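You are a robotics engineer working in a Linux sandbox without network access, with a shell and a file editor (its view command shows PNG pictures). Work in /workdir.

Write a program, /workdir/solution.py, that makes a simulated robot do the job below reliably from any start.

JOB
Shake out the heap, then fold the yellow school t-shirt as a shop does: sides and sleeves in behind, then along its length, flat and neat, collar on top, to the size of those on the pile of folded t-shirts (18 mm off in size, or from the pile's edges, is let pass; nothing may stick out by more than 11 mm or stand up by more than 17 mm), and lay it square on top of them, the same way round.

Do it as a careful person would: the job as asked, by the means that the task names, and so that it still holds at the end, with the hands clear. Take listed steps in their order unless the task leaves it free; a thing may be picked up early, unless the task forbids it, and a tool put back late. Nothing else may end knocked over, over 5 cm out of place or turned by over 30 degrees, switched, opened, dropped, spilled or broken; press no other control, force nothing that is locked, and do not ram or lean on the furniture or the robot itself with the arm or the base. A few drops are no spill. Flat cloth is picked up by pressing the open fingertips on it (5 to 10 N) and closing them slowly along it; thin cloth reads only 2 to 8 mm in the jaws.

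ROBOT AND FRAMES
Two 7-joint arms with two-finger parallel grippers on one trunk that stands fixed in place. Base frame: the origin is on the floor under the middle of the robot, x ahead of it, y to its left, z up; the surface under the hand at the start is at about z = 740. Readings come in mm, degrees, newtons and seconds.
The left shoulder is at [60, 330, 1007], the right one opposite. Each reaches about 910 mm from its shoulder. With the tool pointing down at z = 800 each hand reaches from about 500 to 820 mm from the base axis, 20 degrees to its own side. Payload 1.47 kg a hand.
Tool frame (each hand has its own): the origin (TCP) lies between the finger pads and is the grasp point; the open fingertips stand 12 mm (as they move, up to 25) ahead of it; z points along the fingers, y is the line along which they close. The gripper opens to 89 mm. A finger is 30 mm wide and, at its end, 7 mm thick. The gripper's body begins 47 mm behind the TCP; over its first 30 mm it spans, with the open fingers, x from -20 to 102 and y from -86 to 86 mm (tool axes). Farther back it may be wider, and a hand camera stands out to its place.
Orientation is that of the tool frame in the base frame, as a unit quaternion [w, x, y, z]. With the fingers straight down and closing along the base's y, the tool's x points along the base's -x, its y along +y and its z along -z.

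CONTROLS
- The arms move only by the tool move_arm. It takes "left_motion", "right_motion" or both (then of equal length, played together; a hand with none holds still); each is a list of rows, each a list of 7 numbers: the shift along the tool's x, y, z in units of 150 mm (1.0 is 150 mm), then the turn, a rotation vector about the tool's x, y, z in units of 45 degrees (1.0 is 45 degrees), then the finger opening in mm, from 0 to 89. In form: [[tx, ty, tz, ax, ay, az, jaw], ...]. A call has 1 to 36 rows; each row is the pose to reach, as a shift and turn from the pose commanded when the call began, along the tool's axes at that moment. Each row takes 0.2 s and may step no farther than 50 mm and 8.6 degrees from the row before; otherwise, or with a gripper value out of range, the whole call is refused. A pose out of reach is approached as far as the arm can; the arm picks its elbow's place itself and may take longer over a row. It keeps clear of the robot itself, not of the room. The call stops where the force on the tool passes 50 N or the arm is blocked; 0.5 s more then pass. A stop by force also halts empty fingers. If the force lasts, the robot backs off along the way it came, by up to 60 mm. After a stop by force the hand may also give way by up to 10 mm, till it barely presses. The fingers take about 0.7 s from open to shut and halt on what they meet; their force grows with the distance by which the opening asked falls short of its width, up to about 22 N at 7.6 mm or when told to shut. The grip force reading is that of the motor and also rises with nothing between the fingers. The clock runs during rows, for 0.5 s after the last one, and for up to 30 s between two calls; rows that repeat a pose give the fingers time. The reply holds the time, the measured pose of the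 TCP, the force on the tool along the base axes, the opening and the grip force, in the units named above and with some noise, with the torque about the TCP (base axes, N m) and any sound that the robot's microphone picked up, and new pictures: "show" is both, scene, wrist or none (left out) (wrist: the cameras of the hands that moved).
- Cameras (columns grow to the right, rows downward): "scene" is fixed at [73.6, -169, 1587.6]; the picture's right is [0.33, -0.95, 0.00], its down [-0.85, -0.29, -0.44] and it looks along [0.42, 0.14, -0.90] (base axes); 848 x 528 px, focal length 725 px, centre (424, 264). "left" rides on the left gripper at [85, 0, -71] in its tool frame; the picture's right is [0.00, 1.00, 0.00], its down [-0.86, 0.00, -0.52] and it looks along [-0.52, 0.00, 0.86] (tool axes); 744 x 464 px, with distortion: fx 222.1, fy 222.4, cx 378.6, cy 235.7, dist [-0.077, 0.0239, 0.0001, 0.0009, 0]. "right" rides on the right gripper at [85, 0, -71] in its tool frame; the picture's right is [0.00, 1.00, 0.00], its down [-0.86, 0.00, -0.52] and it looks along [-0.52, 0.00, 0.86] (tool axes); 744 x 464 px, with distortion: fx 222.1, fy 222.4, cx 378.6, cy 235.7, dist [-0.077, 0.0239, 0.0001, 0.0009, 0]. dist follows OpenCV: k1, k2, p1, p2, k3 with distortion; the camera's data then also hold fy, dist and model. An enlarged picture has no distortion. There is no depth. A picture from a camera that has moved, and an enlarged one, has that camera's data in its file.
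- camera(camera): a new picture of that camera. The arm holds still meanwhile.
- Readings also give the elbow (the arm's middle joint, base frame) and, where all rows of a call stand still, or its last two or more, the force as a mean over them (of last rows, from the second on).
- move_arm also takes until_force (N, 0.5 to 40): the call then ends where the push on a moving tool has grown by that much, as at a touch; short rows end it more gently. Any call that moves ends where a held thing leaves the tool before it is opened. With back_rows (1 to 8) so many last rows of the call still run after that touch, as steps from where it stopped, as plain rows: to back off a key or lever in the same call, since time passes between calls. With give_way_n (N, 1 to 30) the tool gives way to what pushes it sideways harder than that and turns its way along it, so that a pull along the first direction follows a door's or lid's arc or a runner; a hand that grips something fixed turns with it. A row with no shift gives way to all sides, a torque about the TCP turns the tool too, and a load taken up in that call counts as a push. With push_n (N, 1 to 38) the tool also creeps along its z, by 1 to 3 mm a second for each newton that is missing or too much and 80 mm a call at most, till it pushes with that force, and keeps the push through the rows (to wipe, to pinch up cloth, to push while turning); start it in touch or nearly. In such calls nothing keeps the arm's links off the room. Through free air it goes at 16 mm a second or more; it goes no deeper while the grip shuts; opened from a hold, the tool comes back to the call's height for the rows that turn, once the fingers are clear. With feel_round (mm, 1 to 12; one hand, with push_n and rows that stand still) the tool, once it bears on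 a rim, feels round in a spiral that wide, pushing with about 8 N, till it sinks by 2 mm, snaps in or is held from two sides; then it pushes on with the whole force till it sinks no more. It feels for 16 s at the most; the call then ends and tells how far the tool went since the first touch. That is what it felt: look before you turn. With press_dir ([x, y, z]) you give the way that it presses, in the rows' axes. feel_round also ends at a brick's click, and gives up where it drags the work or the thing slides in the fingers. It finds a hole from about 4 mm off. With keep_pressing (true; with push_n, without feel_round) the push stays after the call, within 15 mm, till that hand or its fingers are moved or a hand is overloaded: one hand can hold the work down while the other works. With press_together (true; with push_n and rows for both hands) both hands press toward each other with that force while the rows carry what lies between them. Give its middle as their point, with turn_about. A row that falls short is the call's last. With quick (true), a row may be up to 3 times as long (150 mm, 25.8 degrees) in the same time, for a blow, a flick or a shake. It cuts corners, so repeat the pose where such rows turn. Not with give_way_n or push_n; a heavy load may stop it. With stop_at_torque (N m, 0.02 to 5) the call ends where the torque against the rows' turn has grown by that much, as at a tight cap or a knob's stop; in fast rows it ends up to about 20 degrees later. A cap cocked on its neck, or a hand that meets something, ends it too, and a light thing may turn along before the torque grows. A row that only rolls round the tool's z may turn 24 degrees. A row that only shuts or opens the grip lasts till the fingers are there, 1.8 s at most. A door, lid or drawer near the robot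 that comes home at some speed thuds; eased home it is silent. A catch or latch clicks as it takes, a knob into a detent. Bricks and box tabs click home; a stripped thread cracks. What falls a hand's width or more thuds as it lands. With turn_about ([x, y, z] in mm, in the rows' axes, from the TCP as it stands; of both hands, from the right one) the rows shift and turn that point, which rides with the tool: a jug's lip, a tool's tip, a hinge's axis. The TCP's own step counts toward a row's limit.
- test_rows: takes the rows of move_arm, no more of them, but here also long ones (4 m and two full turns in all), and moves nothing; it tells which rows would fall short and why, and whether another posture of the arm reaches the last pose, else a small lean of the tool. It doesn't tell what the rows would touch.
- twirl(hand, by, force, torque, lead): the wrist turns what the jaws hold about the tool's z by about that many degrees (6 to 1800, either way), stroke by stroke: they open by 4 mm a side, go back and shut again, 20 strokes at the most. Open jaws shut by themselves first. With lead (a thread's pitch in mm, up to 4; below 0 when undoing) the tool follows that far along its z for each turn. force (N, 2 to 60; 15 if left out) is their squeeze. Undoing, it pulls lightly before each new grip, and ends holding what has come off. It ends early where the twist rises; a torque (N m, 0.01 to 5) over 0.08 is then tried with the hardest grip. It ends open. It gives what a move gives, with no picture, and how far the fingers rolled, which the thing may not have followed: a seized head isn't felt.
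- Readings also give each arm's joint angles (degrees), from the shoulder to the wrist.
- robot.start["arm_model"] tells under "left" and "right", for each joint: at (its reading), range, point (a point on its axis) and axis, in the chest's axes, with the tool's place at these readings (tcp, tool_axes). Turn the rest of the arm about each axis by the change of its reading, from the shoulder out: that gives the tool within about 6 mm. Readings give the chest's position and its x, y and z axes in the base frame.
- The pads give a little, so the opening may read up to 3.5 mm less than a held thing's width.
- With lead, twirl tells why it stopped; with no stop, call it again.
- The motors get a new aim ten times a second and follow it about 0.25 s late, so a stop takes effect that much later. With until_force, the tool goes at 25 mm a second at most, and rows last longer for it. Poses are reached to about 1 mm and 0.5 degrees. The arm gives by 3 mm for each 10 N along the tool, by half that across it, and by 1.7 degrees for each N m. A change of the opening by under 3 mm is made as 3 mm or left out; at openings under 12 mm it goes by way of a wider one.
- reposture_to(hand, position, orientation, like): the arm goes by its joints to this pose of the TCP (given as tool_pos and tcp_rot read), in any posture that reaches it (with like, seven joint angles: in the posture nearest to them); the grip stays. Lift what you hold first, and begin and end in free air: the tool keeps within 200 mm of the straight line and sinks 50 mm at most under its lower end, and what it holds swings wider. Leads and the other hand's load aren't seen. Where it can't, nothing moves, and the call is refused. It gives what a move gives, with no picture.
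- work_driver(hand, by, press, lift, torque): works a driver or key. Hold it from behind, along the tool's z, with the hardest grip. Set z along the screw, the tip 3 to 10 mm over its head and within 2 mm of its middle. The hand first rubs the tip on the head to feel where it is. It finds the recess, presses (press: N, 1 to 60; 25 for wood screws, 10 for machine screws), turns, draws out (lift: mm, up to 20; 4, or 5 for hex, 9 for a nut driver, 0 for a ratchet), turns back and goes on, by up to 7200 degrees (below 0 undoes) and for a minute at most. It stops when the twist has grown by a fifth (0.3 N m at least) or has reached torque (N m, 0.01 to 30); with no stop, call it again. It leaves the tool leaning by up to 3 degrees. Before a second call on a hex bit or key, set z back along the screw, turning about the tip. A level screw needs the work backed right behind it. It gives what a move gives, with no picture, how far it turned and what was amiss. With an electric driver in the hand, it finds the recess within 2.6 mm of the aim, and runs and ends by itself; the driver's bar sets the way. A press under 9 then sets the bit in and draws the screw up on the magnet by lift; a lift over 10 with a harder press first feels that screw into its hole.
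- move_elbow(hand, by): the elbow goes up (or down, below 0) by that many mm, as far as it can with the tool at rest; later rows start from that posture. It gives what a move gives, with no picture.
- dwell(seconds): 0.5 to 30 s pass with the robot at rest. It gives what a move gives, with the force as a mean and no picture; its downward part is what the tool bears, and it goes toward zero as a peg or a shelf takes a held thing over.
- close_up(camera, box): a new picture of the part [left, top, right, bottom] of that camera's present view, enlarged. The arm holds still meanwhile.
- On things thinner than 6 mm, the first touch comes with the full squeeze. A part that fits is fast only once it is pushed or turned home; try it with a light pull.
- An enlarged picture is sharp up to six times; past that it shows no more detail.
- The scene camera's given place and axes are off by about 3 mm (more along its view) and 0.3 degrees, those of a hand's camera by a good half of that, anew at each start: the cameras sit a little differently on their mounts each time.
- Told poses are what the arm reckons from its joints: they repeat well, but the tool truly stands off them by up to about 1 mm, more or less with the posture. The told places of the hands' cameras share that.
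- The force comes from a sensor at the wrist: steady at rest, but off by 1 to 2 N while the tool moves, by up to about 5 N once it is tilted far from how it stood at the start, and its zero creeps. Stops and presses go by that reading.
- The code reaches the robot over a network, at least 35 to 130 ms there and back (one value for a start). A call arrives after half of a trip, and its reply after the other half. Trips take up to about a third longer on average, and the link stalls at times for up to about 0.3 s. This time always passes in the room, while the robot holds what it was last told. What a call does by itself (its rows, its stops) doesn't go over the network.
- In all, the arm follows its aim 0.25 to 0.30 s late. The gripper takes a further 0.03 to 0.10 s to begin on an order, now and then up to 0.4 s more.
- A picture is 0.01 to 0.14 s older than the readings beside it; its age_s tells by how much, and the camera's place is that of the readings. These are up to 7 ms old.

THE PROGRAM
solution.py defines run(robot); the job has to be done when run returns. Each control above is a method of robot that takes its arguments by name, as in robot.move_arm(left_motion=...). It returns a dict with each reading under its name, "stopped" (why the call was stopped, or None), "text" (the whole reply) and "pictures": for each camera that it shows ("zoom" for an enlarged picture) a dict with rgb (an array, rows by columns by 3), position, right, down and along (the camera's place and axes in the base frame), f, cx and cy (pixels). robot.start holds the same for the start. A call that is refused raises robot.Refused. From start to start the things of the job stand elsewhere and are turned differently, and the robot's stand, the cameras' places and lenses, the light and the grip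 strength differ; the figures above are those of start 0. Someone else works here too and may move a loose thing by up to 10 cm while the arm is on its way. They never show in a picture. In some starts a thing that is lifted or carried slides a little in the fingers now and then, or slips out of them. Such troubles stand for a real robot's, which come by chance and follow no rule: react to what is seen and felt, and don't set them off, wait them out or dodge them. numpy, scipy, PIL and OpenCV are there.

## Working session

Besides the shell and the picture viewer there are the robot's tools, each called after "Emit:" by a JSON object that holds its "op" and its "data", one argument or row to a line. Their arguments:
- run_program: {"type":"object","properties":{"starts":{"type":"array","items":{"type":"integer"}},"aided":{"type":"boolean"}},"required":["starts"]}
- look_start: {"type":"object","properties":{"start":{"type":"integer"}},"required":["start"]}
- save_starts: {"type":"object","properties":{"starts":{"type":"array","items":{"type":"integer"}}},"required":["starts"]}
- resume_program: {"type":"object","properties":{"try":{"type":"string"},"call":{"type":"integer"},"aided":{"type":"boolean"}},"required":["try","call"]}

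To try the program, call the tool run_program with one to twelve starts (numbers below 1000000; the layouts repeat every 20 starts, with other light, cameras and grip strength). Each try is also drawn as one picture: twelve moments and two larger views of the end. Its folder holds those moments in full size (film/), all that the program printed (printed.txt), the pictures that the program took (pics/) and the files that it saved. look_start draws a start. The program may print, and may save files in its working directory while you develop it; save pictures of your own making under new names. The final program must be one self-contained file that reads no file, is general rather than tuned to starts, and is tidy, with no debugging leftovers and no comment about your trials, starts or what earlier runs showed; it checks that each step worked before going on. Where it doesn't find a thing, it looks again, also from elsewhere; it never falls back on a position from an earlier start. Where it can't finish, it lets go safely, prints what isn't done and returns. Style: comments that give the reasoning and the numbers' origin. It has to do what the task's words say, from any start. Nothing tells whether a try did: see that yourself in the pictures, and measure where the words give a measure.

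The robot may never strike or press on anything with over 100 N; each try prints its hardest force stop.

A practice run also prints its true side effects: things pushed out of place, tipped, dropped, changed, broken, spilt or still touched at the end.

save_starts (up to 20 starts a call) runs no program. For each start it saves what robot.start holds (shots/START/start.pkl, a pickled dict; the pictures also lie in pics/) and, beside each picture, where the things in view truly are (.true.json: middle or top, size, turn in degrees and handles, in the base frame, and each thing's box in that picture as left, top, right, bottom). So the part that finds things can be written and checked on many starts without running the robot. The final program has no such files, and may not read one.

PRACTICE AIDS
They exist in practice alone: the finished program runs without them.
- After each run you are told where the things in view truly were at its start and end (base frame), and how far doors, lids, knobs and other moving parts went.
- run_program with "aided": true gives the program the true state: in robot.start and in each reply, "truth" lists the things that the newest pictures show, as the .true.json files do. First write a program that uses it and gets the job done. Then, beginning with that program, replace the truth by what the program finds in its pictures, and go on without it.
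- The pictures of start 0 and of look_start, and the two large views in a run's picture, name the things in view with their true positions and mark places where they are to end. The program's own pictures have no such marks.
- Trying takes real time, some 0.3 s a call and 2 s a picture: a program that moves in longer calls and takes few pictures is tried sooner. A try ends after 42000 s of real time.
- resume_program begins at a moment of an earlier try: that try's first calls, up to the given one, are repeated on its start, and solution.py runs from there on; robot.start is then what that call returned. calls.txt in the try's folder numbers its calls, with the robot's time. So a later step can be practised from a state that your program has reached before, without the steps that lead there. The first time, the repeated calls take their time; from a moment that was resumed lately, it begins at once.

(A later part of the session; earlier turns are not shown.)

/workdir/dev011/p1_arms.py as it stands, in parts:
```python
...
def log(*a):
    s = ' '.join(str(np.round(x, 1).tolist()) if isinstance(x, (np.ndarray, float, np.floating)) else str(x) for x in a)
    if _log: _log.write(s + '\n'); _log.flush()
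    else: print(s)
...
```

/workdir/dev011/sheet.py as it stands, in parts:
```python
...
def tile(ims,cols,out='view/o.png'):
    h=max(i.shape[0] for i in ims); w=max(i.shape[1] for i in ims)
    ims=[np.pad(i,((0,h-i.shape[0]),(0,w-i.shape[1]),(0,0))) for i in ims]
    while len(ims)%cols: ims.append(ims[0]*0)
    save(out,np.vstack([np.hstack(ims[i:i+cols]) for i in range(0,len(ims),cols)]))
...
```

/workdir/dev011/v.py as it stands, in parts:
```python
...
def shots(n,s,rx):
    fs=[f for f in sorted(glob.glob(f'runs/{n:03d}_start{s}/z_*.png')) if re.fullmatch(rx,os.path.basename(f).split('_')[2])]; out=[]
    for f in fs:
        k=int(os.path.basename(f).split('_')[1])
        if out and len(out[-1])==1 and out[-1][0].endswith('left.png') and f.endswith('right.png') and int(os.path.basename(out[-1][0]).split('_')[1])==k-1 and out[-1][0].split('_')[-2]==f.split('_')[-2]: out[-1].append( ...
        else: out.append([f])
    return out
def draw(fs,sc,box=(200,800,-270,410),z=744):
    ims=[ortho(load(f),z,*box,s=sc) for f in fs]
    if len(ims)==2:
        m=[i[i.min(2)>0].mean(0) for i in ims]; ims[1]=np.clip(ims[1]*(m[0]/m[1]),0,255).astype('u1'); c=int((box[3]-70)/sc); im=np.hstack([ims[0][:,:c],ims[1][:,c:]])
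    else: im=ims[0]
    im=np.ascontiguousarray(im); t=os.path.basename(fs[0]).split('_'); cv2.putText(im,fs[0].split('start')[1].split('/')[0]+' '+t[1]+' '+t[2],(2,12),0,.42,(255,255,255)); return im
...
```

View /workdir/view/o.png

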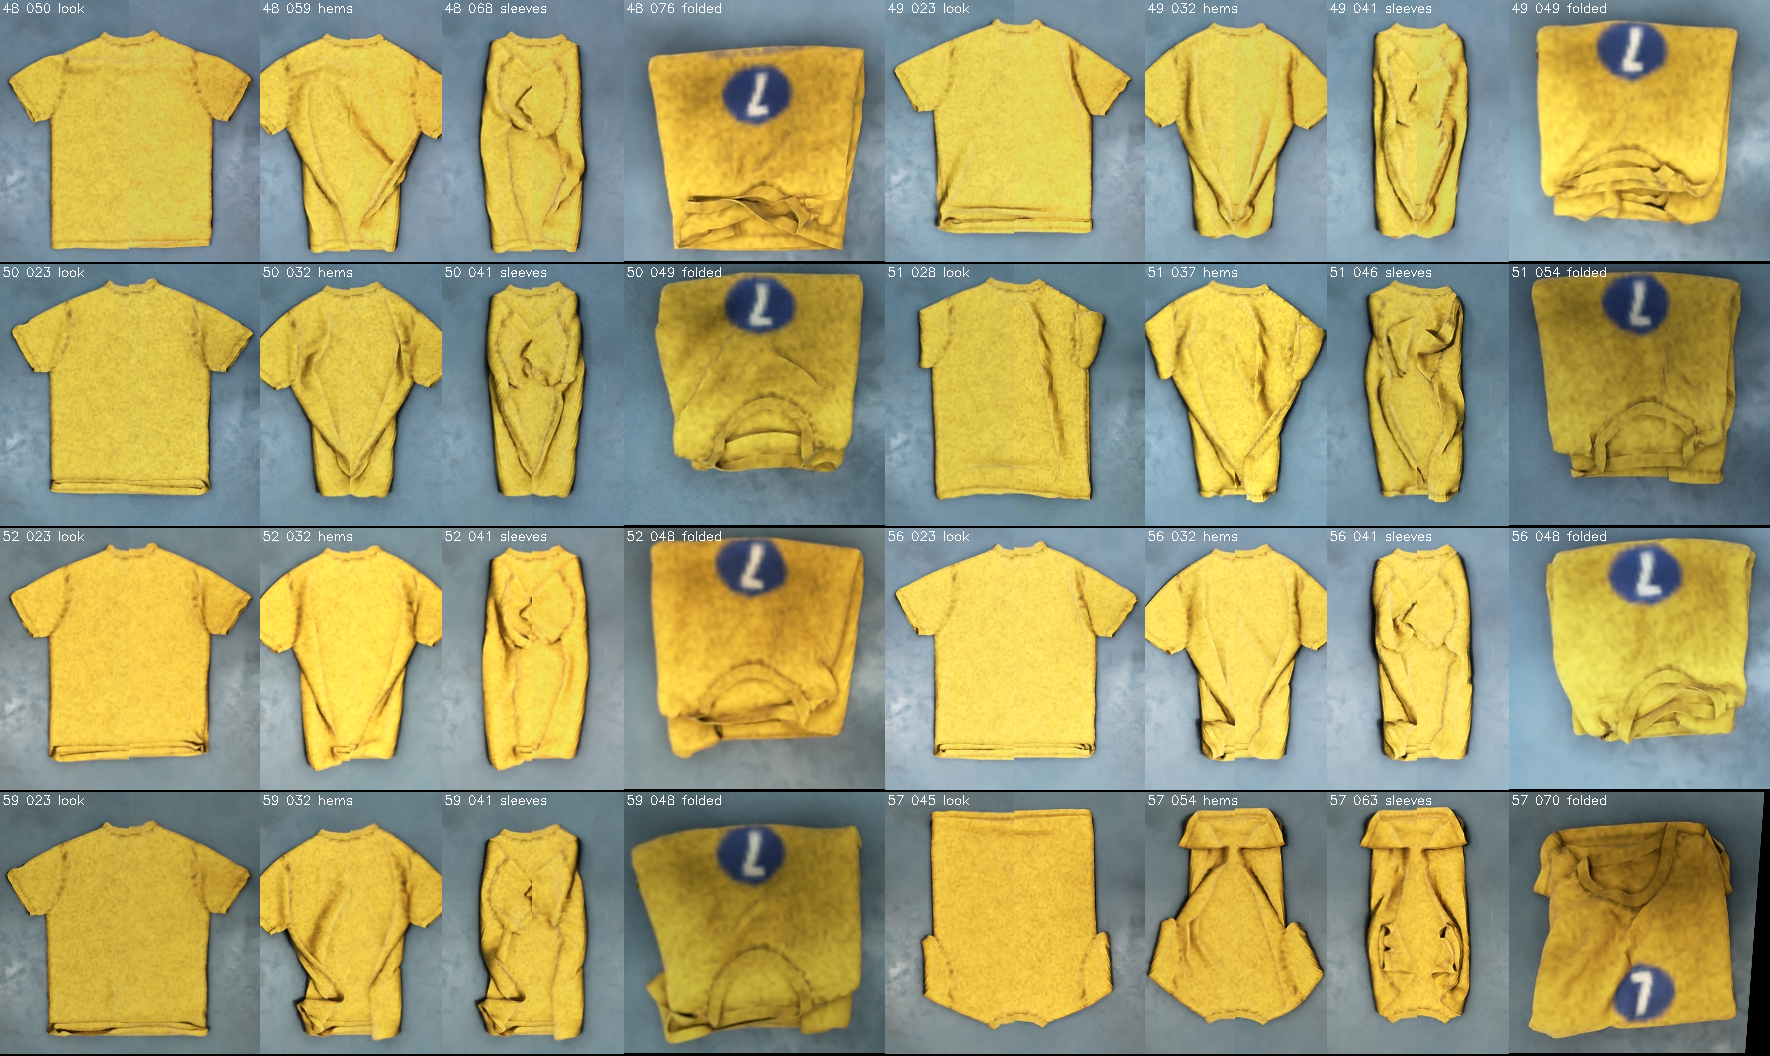

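```bash
cd /workdir; python dev/v.py 12 54,55,57,58 'look|sleeves' 10 3.3; cp view/o.png view/a.png; python - <<'E'
import sys; sys.path.insert(0,'dev')
from v import *
ims=[]
for s in (48,51,53,54,55,57,58):
    L=open(f'runs/012_start{s}/log.txt').read(); c=eval(re.findall(r'BLUE (\[.*\])',L)[0])
    fs=shots(12,s,'folded')[0]; m=eval(re.search(r'SNAP folded.* mid (\[.*\])',L)[1])
    row=[draw(fs,1.5,(m[0]-170,m[0]+170,m[1]-170,m[1]+170),755)]+[draw(fs,1.5,(c[0]-170,c[0]+170,c[1]-170,c[1]+170),795) for fs in shots(12,s,'placed')]
    ims+=row+[row[0]*0]*(4-len(row))
tile(ims,8)
E
for s in 48 51 53 54 55 57 58; do echo == $s; grep -E "^own|TOW|RESULT|NUDGE|BLUE|EMPTY|SNAP (arrived|placed)" runs/012_start$s/log.txt | sed -E 's/own \[\[.*neck/neck/' | cut -c1-120; done
```

```text
== 48
BLUE [455.0, -431.0, 771.0] 21.0
EMPTY ['right']
own [-70.1, -105.0]
TOW 180 320 800 steer 62 stretch 0 strike 0 over 0 run 851
SNAP arrived n 81 neck [531.0, -355.0, 790.0] open 0.3 top 812.0 mid [432.0, -418.0, 790.0]
SNAP placed n 83 neck [531.0, -355.0, 790.0] open 0.3 top 812.0 mid [432.0, -417.0, 790.0]
RESULT off [-6.4, 22.0] turn 12.5 size [230.4, 218.8] bulge 13.8 error 49.5
NUDGE [79.7, 1.2] pull [1.7, -40.1] residual 7.5
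SNAP placed n 89 neck [559.0, -380.0, 796.0] open 0.3 top 813.0 mid [443.0, -423.0, 792.0]
RESULT off [0.5, 11.2] turn 4.7 size [228.6, 214.7] bulge 19.9 error 20.9
NUDGE [78.6, -3.3] pull [0.0, -16.4] residual 5.5
SNAP placed n 95 neck [569.0, -388.0, 797.0] open 0.3 top 814.0 mid [450.0, -426.0, 793.0]
RESULT off [6.3, 6.3] turn 0.9 size [229.8, 218.4] bulge 18.9 error 8.0
== 51
BLUE [419.0, -447.0, 771.0] 7.0
EMPTY ['right']
own [-80.7, -93.2]
TOW 240 620 620 steer 56 stretch 2 strike 0 over 0 run 983
SNAP arrived n 60 neck [511.0, -412.0, 795.0] open 0.3 top 822.0 mid [404.0, -431.0, 792.0]
BLUE [415.0, -452.0, 771.0] 7.0
SNAP placed n 62 neck [511.0, -410.0, 794.0] open 0.3 top 820.0 mid [405.0, -428.0, 792.0]
RESULT off [4.6, 19.6] turn 5.1 size [230.9, 221.6] bulge 9.6 error 30.2
NUDGE [-1.9, -73.9] pull [19.0, -14.5] residual 5.9
SNAP placed n 68 neck [510.0, -444.0, 799.0] open 0.3 top 826.0 mid [404.0, -440.0, 793.0]
RESULT off [4.1, 4.5] turn -1.9 size [218.9, 231.6] bulge 18.5 error 8.1
NUDGE [-78.8, 22.9] pull [4.8, 6.7] residual 1.9
SNAP placed n 74 neck [499.0, -436.0, 795.0] open 0.3 top 827.0 mid [398.0, -440.0, 792.0]
BLUE [416.0, -452.0, 771.0] 7.0
RESULT off [3.1, 4.7] turn 0.8 size [228.1, 220.2] bulge 23.9 error 6.2
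== 53
BLUE [423.0, -424.0, 771.0] 32.0
EMPTY ['left']
own [-84.0, -94.5]
TOW 10 460 460 steer 24 stretch 0 strike 0 over 0 run 568
SNAP arrived n 74 neck [458.0, -372.0, 806.0] open 0.3 top 825.0 mid [386.0, -422.0, 789.0]
BLUE [423.0, -425.0, 771.0] 32.0
SNAP placed n 76 neck [458.0, -371.0, 806.0] open 0.3 top 826.0 mid [386.0, -422.0, 789.0]
RESULT off [-15.0, 14.8] turn 7.9 size [222.7, 222.5] bulge 7.2 error 31.4
NUDGE [73.7, -0.4] pull [12.7, -26.3] residual 3.7
SNAP placed n 82 neck [473.0, -382.0, 792.0] open 0.3 top 821.0 mid [388.0, -422.0, 788.0]
RESULT off [-13.9, 13.7] turn 6.9 size [223.6, 221.3] bulge 21.1 error 28.0
NUDGE [94.6, -33.2] pull [7.8, -24.4] residual 8.1
SNAP placed n 88 neck [473.0, -379.0, 793.0] open 0.3 top 814.0 mid [389.0, -422.0, 788.0]
RESULT off [-13.6, 15.6] turn 9.4 size [222.1, 220.6] bulge 26.1 error 35.3
== 54
BLUE [501.0, -429.0, 771.0] 22.0
own [-74.1, -95.6]
TOW 10 460 460 steer 30 stretch 0 strike 0 over 0 run 532
SNAP arrived n 78 neck [576.0, -366.0, 788.0] open 0.3 top 815.0 mid [476.0, -421.0, 791.0]
SNAP placed n 80 neck [576.0, -367.0, 788.0] open 0.3 top 815.0 mid [476.0, -421.0, 792.0]
RESULT off [-7.3, 18.6] turn 12.7 size [240.6, 226.3] bulge 17.9 error 47.8
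NUDGE [84.1, -1.0] pull [2.8, -39.5] residual 9.1
SNAP placed n 86 neck [600.0, -389.0, 792.0] open 0.3 top 818.0 mid [486.0, -426.0, 793.0]
RESULT off [-1.6, 8.5] turn 6.7 size [233.0, 220.9] bulge 27.7 error 22.8
NUDGE [80.7, 0.8] pull [0.7, -19.7] residual 6.2
SNAP placed n 92 neck [606.0, -403.0, 794.0] open 0.3 top 818.0 mid [489.0, -427.0, 793.0]
RESULT off [-0.4, 5.3] turn 6.6 size [229.1, 215.7] bulge 33.2 error 19.1
== 55
BLUE [422.0, -434.0, 771.0] -4.0
own [-79.2, -86.2]
TOW 10 620 620 steer 29 stretch 0 strike 0 over 0 run 607
SNAP arrived n 85 neck [527.0, -449.0, 793.0] open 0.3 top 821.0 mid [424.0, -437.0, 792.0]
BLUE [420.0, -435.0, 771.0] -4.0
SNAP placed n 87 neck [523.0, -454.0, 792.0] open 0.3 top 819.0 mid [422.0, -439.0, 792.0]
RESULT off [11.4, -1.6] turn -3.5 size [233.1, 229.6] bulge 17.1 error 18.6
NUDGE [-87.4, 90.8] pull [8.9, 12.6] residual 7.4
EMPTY ['right']
EMPTY ['right']
== 57
BLUE [485.0, -431.0, 771.0] 7.0
own [-80.5, -85.5]
TOW 10 620 620 steer 35 stretch 0 strike 0 over 0 run 604
SNAP arrived n 75 neck [585.0, -418.0, 789.0] open 0.3 top 839.0 mid [482.0, -433.0, 795.0]
BLUE [479.0, -443.0, 771.0] 7.0
SNAP placed n 77 neck [585.0, -418.0, 789.0] open 0.3 top 839.0 mid [483.0, -432.0, 795.0]
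RESULT off [22.6, -2.7] turn -3.0 size [230.1, 216.9] bulge 24.4 error 28.4
NUDGE [-80.1, 29.3] pull [23.6, 6.0] residual 11.7
SNAP placed n 83 neck [568.0, -414.0, 787.0] open 0.3 top 838.0 mid [475.0, -433.0, 795.0]
RESULT off [19.3, -1.8] turn -5.0 size [231.4, 213.6] bulge 27.3 error 29.0
NUDGE [-103.3, 26.2] pull [21.2, 12.5] residual 12.9
SNAP placed n 89 neck [549.0, -412.0, 787.0] open 0.3 top 838.0 mid [463.0, -436.0, 796.0]
RESULT off [15.3, 8.9] turn -1.7 size [251.8, 207.3] bulge 30.4 error 18.5
== 58
BLUE [370.0, -532.0, 771.0] 0.0
own [-84.3, -82.4]
TOW 10 620 620 steer 36 stretch 0 strike 0 over 0 run 715
SNAP arrived n 78 neck [468.0, -560.0, 788.0] open 0.3 top 816.0 mid [366.0, -534.0, 792.0]
SNAP placed n 80 neck [467.0, -563.0, 788.0] open 0.3 top 816.0 mid [366.0, -534.0, 792.0]
RESULT off [12.0, -1.0] turn -1.0 size [231.7, 221.5] bulge 10.4 error 14.0
NUDGE [-81.0, 30.0] pull [12.3, 1.9] residual 4.4
SNAP placed n 86 neck [453.0, -556.0, 788.0] open 0.3 top 828.0 mid [359.0, -533.0, 793.0]
RESULT off [7.0, 3.3] turn -1.3 size [241.5, 214.0] bulge 11.2 error 9.4
NUDGE [-94.7, 36.0] pull [7.9, 4.8] residual 2.6
SNAP placed n 92 neck [447.0, -548.0, 788.0] open 0.3 top 831.0 mid [356.0, -532.0, 793.0]
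RESULT off [5.6, 2.7] turn -0.9 size [244.4, 213.5] bulge 14.2 error 7.2
```

View /workdir/view/a.png

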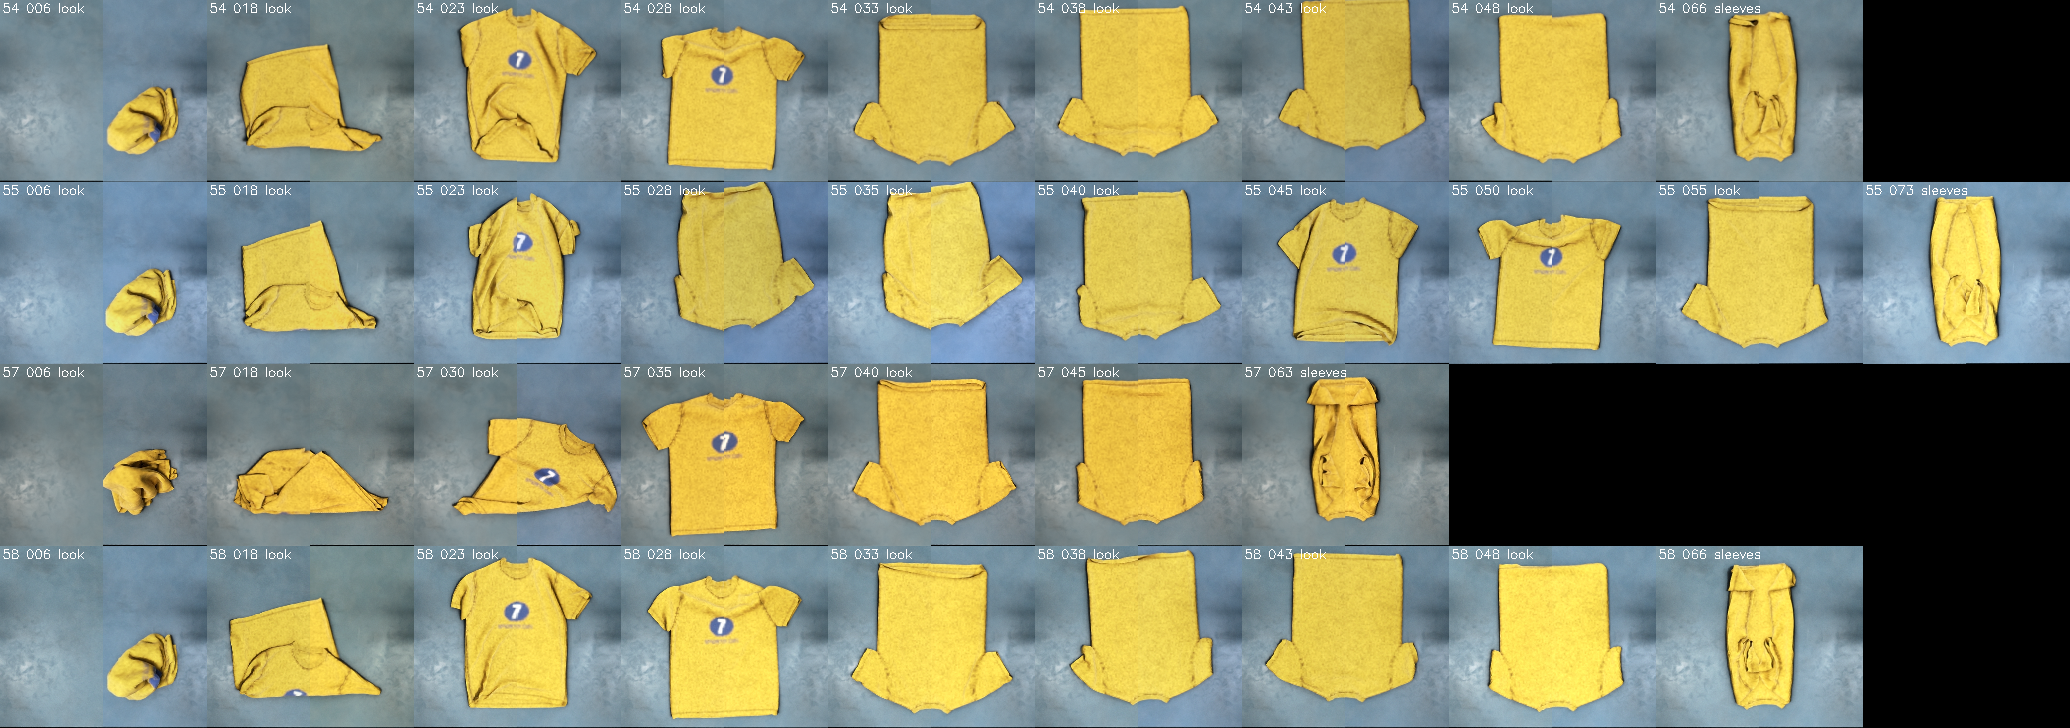

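View /workdir/view/o.png

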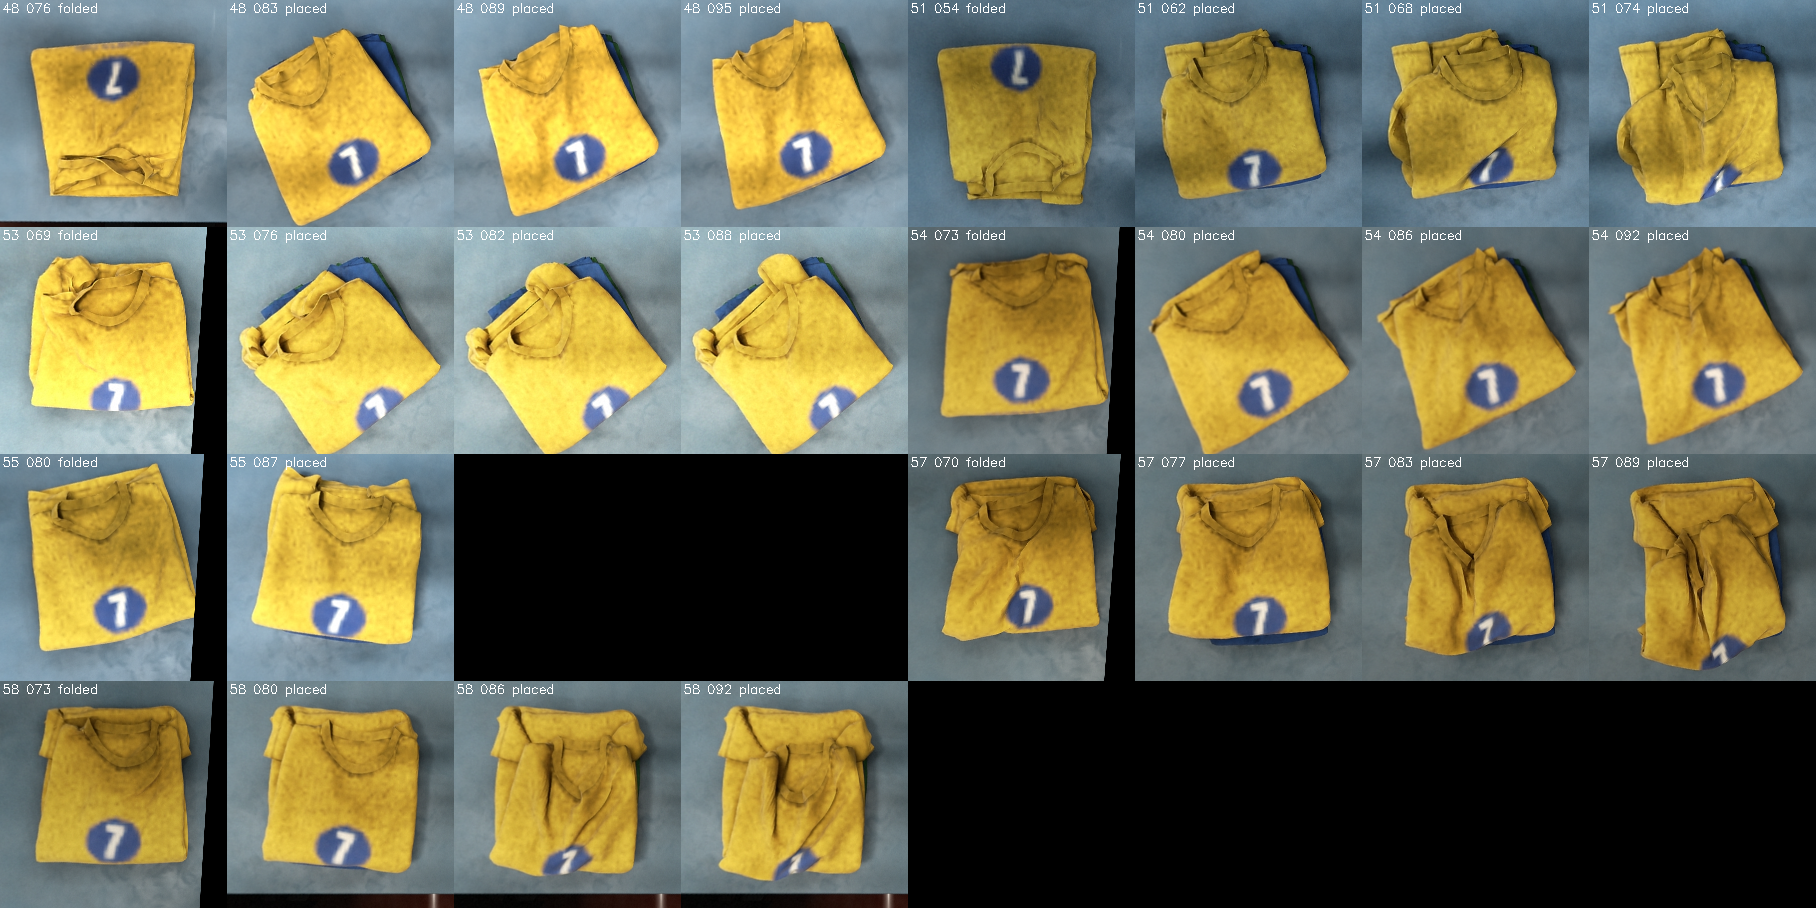

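```bash
cd /workdir; ls; ls dev runs; wc -l dev/p*.py
```

```text
dev
dev011
pics
runs
shots
solution.py
start0
view
dev:
base.py
build.py
core.py
e1.py
e12.py
e2.py
e3.py
e4.py
e5.py
e6.py
e7.py
looks.py
mg.py
mock.py
mock2.py
mock3.py
moves.py
old
p1_arms.py
p2_sight.py
p3_moves.py
p4_job.py
shape.py
sheet.py
stereo.py
t_cls.py
t_face.py
t_fit.py
t_fit2.py
t_fit3.py
t_geo.py
t_hem.py
t_pile.py
tags.py
v.py
vis.py

runs:
002_start0
003_start0
003_start1
003_start2
003_start3
003_start4
003_start5
003_start6
003_start7
004_start0
004_start1
004_start2
004_start3
004_start4
004_start5
004_start6
004_start7
005_start0
005_start1
005_start13
005_start17
005_start2
005_start22
005_start3
005_start4
005_start5
005_start6
005_start7
005_start8
006_start3
007_start4
008_start0
008_start1
008_start10
008_start11
008_start2
008_start3
008_start4
008_start5
008_start6
008_start7
008_start8
008_start9
009_start0
009_start1
009_start10
009_start11
009_start2
009_start3
009_start4
009_start5
009_start6
009_start7
009_start8
009_start9
010_start20
010_start21
010_start22
010_start23
010_start24
010_start27
010_start29
010_start30
011_start36
011_start37
011_start38
011_start39
011_start40
011_start41
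011_start42
011_start43
011_start44
011_start45
011_start46
011_start47
012_start48
012_start49
012_start50
012_start51
012_start52
012_start53
012_start54
012_start55
012_start56
012_start57
012_start58
012_start59
  319 dev/p1_arms.py
  329 dev/p2_sight.py
  508 dev/p3_moves.py
   68 dev/p4_job.py
 1224 total
```

```bash
cd /workdir; cat dev/p1_arms.py
```

```text
"""Shake out a heaped t-shirt, fold it as a shop does and lay it on the pile.

1. Open it: hang it from a corner, take the opposite corner too and lay it
   down; then take it by the shoulders, and last by the hem, till it lies flat
   on its face.
2. Fold the sides and sleeves onto its back, then the collar end over the hem.
3. Tow the bundle onto the pile by a corner. Hung from one hand it would
   pleat, and only the right arm reaches the pile.

Every step is checked in the hand cameras and done again if it went wrong.
Lengths are in mm, angles in degrees and places in the base frame.
"""
import itertools

import cv2
import numpy as np
from scipy.spatial import cKDTree
from scipy.spatial.transform import Rotation
#D<
import json, os, time, traceback
_log = open('log.txt', 'a') if os.path.exists('printed.txt') else None
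START = int(os.getcwd().split('start')[-1].split('_')[0]) if 'start' in os.getcwd() else int(os.environ.get('ST', 0))
def log(*a):
    s = ' '.join(str(np.round(x, 1).tolist()) if isinstance(x, (np.ndarray, float, np.floating)) else str(x) for x in a)
    if _log: _log.write(s + '\n'); _log.flush()
    else: print(s)
TAG = ['']
def tag(t): TAG[0] = t
def keep(arms, hand, reply):
    p = reply['pictures']['zoom']; name = f'z_{arms.n:03d}_{TAG[0]}_{hand}'
    if _log:
        cv2.imwrite(name + '.png', p['rgb'][..., ::-1]); json.dump({k: np.asarray(x).tolist() for k, x in p.items() if k != 'rgb'}, open(name + '.json', 'w'))
    for t in reply.get('truth') or []:
        if 'yellow' in t['name'] and arms.noted != arms.clock:
            log('SNAP', TAG[0], 'n', arms.n, 'own', t['own_corners'], 'neck', t['neck'], 'open', t['lies_open'], 'top', t['top_z'], 'mid', t['centre']); arms.noted = arms.clock
        if 'blue' in t['name'] and (t['centre'], t['yaw']) != arms.blue:
            arms.blue = t['centre'], t['yaw']; log('BLUE', t['centre'], t['yaw'] + 90)
def peek(arms, hand, t, box=(250, 130, 510, 330)):
    tag(t); arms.zoom(hand, box)
#D>

HANDS = ("left", "right")
SIDE = {"left": 1, "right": -1}
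SHOULDER = {hand: np.array([60., 330. * SIDE[hand], 1007.]) for hand in HANDS}
TABLE = 740.
TABLE_LOW, TABLE_HIGH = np.array([200., -780.]), np.array([900., 420.])
# The shirt is worked on along this line: within reach of both hands, and with
# its 540 mm span clear of the pile and of the table's left edge.
WORK_Y = 70.
# With these yaws the hand cameras stand outward, so that they cannot meet.
OUTWARD = {hand: 270. * SIDE[hand] for hand in HANDS}
FINGERS_DOWN = np.diag([-1., 1., -1.])
QUICK = 140.  # mm a row; quick rows may be 150 long, plain ones 50


class Setback(Exception):
    """A step did not work out."""


# ------------------------------------------------------------------ geometry

def norm(v):
    return np.linalg.norm(v, axis=-1)


def unit(v):
    return np.asarray(v, float) / max(norm(v), 1e-9)


def heading(v):
    return float(np.degrees(np.arctan2(v[1], v[0])))


def way(angle):
    return np.array([np.cos(np.radians(angle)), np.sin(np.radians(angle))])


def left_of(v):
    return np.array([-v[1], v[0]])


def wrap(angle):
    return (angle + 180) % 360 - 180


class Frame:
    """A place and a heading on the table."""

    def __init__(self, origin, angle):
        self.origin, self.angle = np.array(origin, float), float(angle)

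    @property
    def axis(self):
        return way(self.angle)

    def turned(self, v):
        return np.asarray(v, float) @ np.array([self.axis, left_of(self.axis)])

    def place(self, p):
        return self.turned(p) + self.origin

    def local(self, p):
        return (p - self.origin) @ np.array([self.axis, left_of(self.axis)]).T


# ------------------------------------------------------------------ the arms
# A pose is [x, y, z, yaw, lean toward x, lean toward y, jaw opening]. The yaw
# is not wrapped, so it also tells how far the wrist is wound up.

def orientation(yaw, lean):
    tilt = Rotation.from_rotvec([lean[1], -lean[0], 0], degrees=True)
    turn = Rotation.from_euler("z", yaw, degrees=True)
    return (tilt * turn).as_matrix() @ FINGERS_DOWN


def tip_length(jaw):
    """How far the fingertips stand ahead of the TCP: they swing on 55 mm
    links, from 12 mm wide open to 25 mm nearly shut."""
    return np.sqrt(55. ** 2 - (jaw / 2 - 8.9) ** 2) - 29.7


def wrist_from_shoulder(hand, tcp, tool_z):
    """By the arm model the wrist is 247 mm behind the TCP and 76 mm aside."""
    v = tcp - 247 * tool_z - SHOULDER[hand]
    return v - 76 * unit(v - (v @ tool_z) * tool_z)


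def lean_to_reach(hand, tcp, lean=(0, 0), limit=628):
    """The least outward lean that brings the wrist into reach (649 at most)."""
    out = unit((tcp - SHOULDER[hand])[:2])
    for extra in range(0, 91, 2):
        total = np.add(lean, extra * out)
        if norm(wrist_from_shoulder(hand, tcp, orientation(0, total)[:, 2])) <= limit:
            break
    return total


def pose(hand, xy, z, yaw, jaw, lean=(0, 0)):
    tcp = np.array([*xy, z], float)
    return np.array([*tcp, yaw, *lean_to_reach(hand, tcp, lean), jaw])


def tips_at(hand, xy, height, yaw, jaw):
    """The pose that has the fingertips' middle at xy, so high over the table."""
    tips, lean = np.array([*xy, TABLE + height]), np.zeros(2)
    for _ in range(3):
        tcp = tips - orientation(yaw, lean)[:, 2] * tip_length(jaw)
        lean = lean_to_reach(hand, tcp, limit=638)
    # A leaning finger, 30 mm wide, touches down with a corner first.
    tcp[2] += 15 * np.sin(np.radians(abs(lean @ way(yaw))))
    return np.array([*tcp, yaw, *lean, jaw])


def view_pose(hand, x=480., y=None):
    """From here the hand's camera sees the work area, and the hand is aside."""
    y = WORK_Y + 270 * SIDE[hand] if y is None else y
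    return pose(hand, (x, y), 1120, OUTWARD[hand], 89, (0, -12 * SIDE[hand]))


def winding(hand, xy, yaw):
    """The last joint's angle, near enough; its range is 175 to either side."""
    return SIDE[hand] * (yaw - heading(xy - SHOULDER[hand][:2])) - 180


def hull(hand, q):
    """Balls (centres, radii) that cover fingers, gripper, camera and arm."""
    turn, jaw = orientation(q[3], q[4:6]), q[6] / 2
    tool = np.array([[0, jaw, -3, 22], [0, -jaw, -3, 22], [0, jaw + 18, -60, 30],
                     [0, -jaw - 18, -60, 30], [0, 0, -100, 55], [0, 0, -160, 48],
                     [0, 0, -230, 55], [88, 0, -75, 30], [55, 0, -115, 24]], float)
    wrist = wrist_from_shoulder(hand, q[:3], turn[:, 2])
    span, along = np.clip(norm(wrist), 100, 648), unit(wrist)
    # Upper arm 298, forearm 351, elbow up.
    foot = (298 ** 2 - 351 ** 2 + span ** 2) / (2 * span)
    up = unit(np.array([0, 0, 1.]) - along[2] * along)
    elbow = foot * along + np.sqrt(max(298 ** 2 - foot ** 2, 0)) * up
    arm = SHOULDER[hand] + np.vstack([np.linspace(wrist, elbow, 6),
                                      np.linspace(elbow, [0, 0, 0], 5)[1:],
                                      [[0, 0, -90], [0, 0, -180]]])
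    return (np.vstack([q[:3] + tool[:, :3] @ turn.T, arm]),
            np.r_[tool[:, 3], np.full(len(arm), 66.)])


def clearance(left, right):
    (a, a_radii), (b, b_radii) = hull("left", left), hull("right", right)
    return (norm(a[:, None] - b) - a_radii[:, None] - b_radii).min()


def leg(poses=None, step=48., rows=1):
    """A straight move of the given hands, at so many mm a row at most."""
    return poses or {}, step, rows


class Arms:
    """Turns legs between absolute poses into the robot's relative rows."""

    def __init__(self, robot):
        self.robot, self.reply = robot, robot.start
        self.aim = {hand: view_pose(hand) for hand in HANDS}
        self.exact = False  # whether self.aim is just what the robot aims at
        self.n = 0; self.noted = self.blue = None  #D

    @property
    def clock(self):
        return self.reply["clock"]

    def position(self, hand):
        return np.array(self.reply[hand + "_tool_pos"], float)

    def rotation(self, hand):
        w, x, y, z = self.reply[hand + "_tcp_rot"]
        return Rotation.from_quat([x, y, z, w]).as_matrix()

    def holds(self, hand):
        """Shut jaws read 2 mm or more on cloth, and about 0 on nothing."""
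        return self.aim[hand][6] < 1 and self.reply[hand + "_opening"] > 1.2

    def check_hold(self, hands):
        if not all(self.holds(hand) for hand in hands):
            raise Setback("the cloth is not in the fingers")

    def at(self, hand, xy=None, z=None, yaw=None, jaw=None):
        """The hand's present pose, but for what is given."""
        q = self.aim[hand]
        return pose(hand, q[:2] if xy is None else xy, q[2] if z is None else z,
                    q[3] if yaw is None else yaw, q[6] if jaw is None else jaw)

    def reposture(self):
        """Go to the aims by the joints, elbows up. That keeps the shoulders off
        their limits and makes the aims exact again after a stopped call."""
        for hand, q in self.aim.items():
            x, y, z, w = Rotation.from_matrix(orientation(q[3], q[4:6])).as_quat()
            swing = -SIDE[hand] * heading(q[:2] - SHOULDER[hand][:2])
            self.reply = self.robot.reposture_to(
                hand=hand, position=q[:3].tolist(), orientation=np.r_[w, x, y, z].tolist(),
                like=[swing, 10, 0, 90, 0, 80, float(winding(hand, q[:2], q[3]))])
            self.n += 1; log(f'  #{self.n} reposture t', self.clock)  #D
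        self.exact = True

    def aim_at_readings(self, hand):
        turn, q = self.rotation(hand), self.aim[hand]
        lean = unit(turn[:2, 2]) * np.degrees(np.arccos(np.clip(-turn[2, 2], -1, 1)))
        yaw = heading((FINGERS_DOWN @ orientation(0, lean).T @ turn @ FINGERS_DOWN)[:, 0])
        # The last joint's reading tells which of the equal yaws it is.
        near = (SIDE[hand] * (180 + self.reply[hand + "_joint angles"][6])
                + heading(self.position(hand) - SHOULDER[hand]))
        self.aim[hand] = np.array([*self.position(hand), near + wrap(yaw - near), *lean, q[6]])
        self.exact = False

    def rows(self, legs):
        """The poses of both hands, row by row."""
        rows = [np.array([self.aim[hand] for hand in HANDS])]
        for poses, step, least in legs:
            begin = rows[-1]
            end = np.array([poses.get(hand, q) for hand, q in zip(HANDS, begin)])
            turn = 8. if step < 50 else 22.  # of the 8.6 or 25.8 allowed
            count = max(least, norm((end - begin)[:, :3]).max() / step,
                        norm((end - begin)[:, 3:6]).max() / turn)
            rows += list(np.linspace(begin, end, int(np.ceil(count - 1e-6)) + 1)[1:])
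        return np.array(rows[1:])

    def gap(self, legs):
        return min(clearance(*row) for row in self.rows(legs))

    def go(self, *legs, until_force=None):
        gap = self.gap(legs)
        if gap < min(5, clearance(*self.aim.values()) - 1):
            raise Setback("the arms would meet")
        rows = self.rows(legs)
        hands = [hand for hand in HANDS if any(hand in poses for poses, _, _ in legs)]
        for first in range(0, len(rows), 36):
            paths = {hand: rows[first:first + 36, HANDS.index(hand)] for hand in hands}
            t0, c0 = time.time(), self.clock  #D
            self.play(paths, until_force)
            self.n += 1; log(f"  #{self.n} rows {len(rows)} t {self.clock} dt {self.clock - c0:.1f} real {time.time() - t0:.0f} gap {gap:.0f}", self.reply['stopped'] or '', *[l for l in self.reply['text'].split('\n') if any(w in l for w in ('reach', 'sound', 'slip', 'short', 'left the'))])  #D
            for h in hands: log('     ', h, self.aim[h], 'off', self.position(h) - self.aim[h][:3], 'open', self.reply[h + '_opening'], 'F', np.array(self.reply[h + '_contact_force']))  #D
            # The arm gives by 3 mm for 10 N, so 12 mm off is no ordinary press.
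            astray = any(norm(self.position(h) - self.aim[h][:3]) > 12 for h in hands)
            if astray or self.reply["stopped"] or "out of reach" in self.reply["text"]:
                for hand in hands:
                    self.aim_at_readings(hand)
                if not until_force and (astray or self.reply["stopped"]):
                    raise Setback("a move was cut short")
                if self.reply["stopped"]:
                    return

    def play(self, paths, until_force):
        call = {"until_force": until_force} if until_force else {}
        for hand, path in paths.items():
            path = np.vstack([self.aim[hand], path])
            turns = np.array([orientation(q[3], q[4:6]) for q in path])
            shift = (path[:, :3] - path[0, :3]) @ turns[0]
            turn = Rotation.from_matrix(turns[0].T @ turns)
            if (norm(np.diff(shift, axis=0)).max() > 49.5
                    or np.degrees((turn[:-1].inv() * turn[1:]).magnitude()).max() > 8.5):
                call["quick"] = True
            call[hand + "_motion"] = np.c_[shift / 150, turn.as_rotvec(degrees=True) / 45,
                                           path[:, 6].clip(0, 89)][1:].tolist()
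        try:
            self.reply = self.robot.move_arm(**call)
        except self.robot.Refused as refusal:
            raise Setback(f"a move was refused: {refusal}") from refusal
        self.aim.update({hand: path[-1].copy() for hand, path in paths.items()})

    def zoom(self, hand, box):
        reply = self.robot.close_up(camera=hand, box=[int(edge) for edge in box])
        self.n += 1; keep(self, hand, reply)  #D
        return reply["pictures"]["zoom"]

    def zoom_on(self, hand, xy, z, radius):
        """A picture of a disc; the camera's nominal data do for framing it."""
        turn = self.rotation(hand)
        camera = dict(position=self.position(hand) + turn @ [85, 0, -71], right=turn[:, 1],
                      down=turn @ [-.856, 0, -.517], along=turn @ [-.517, 0, .856],
                      f=222., cx=378., cy=236.)
        u, v = project(camera, [[*(xy + radius * way(a)), z] for a in range(0, 360, 30)])
        # Below row 268 the fingers come into view.
        return self.zoom(hand, [u.min().clip(0, 680), v.min().clip(0, 200),
                                u.max().clip(60, 744), v.max().clip(60, 268)])
```

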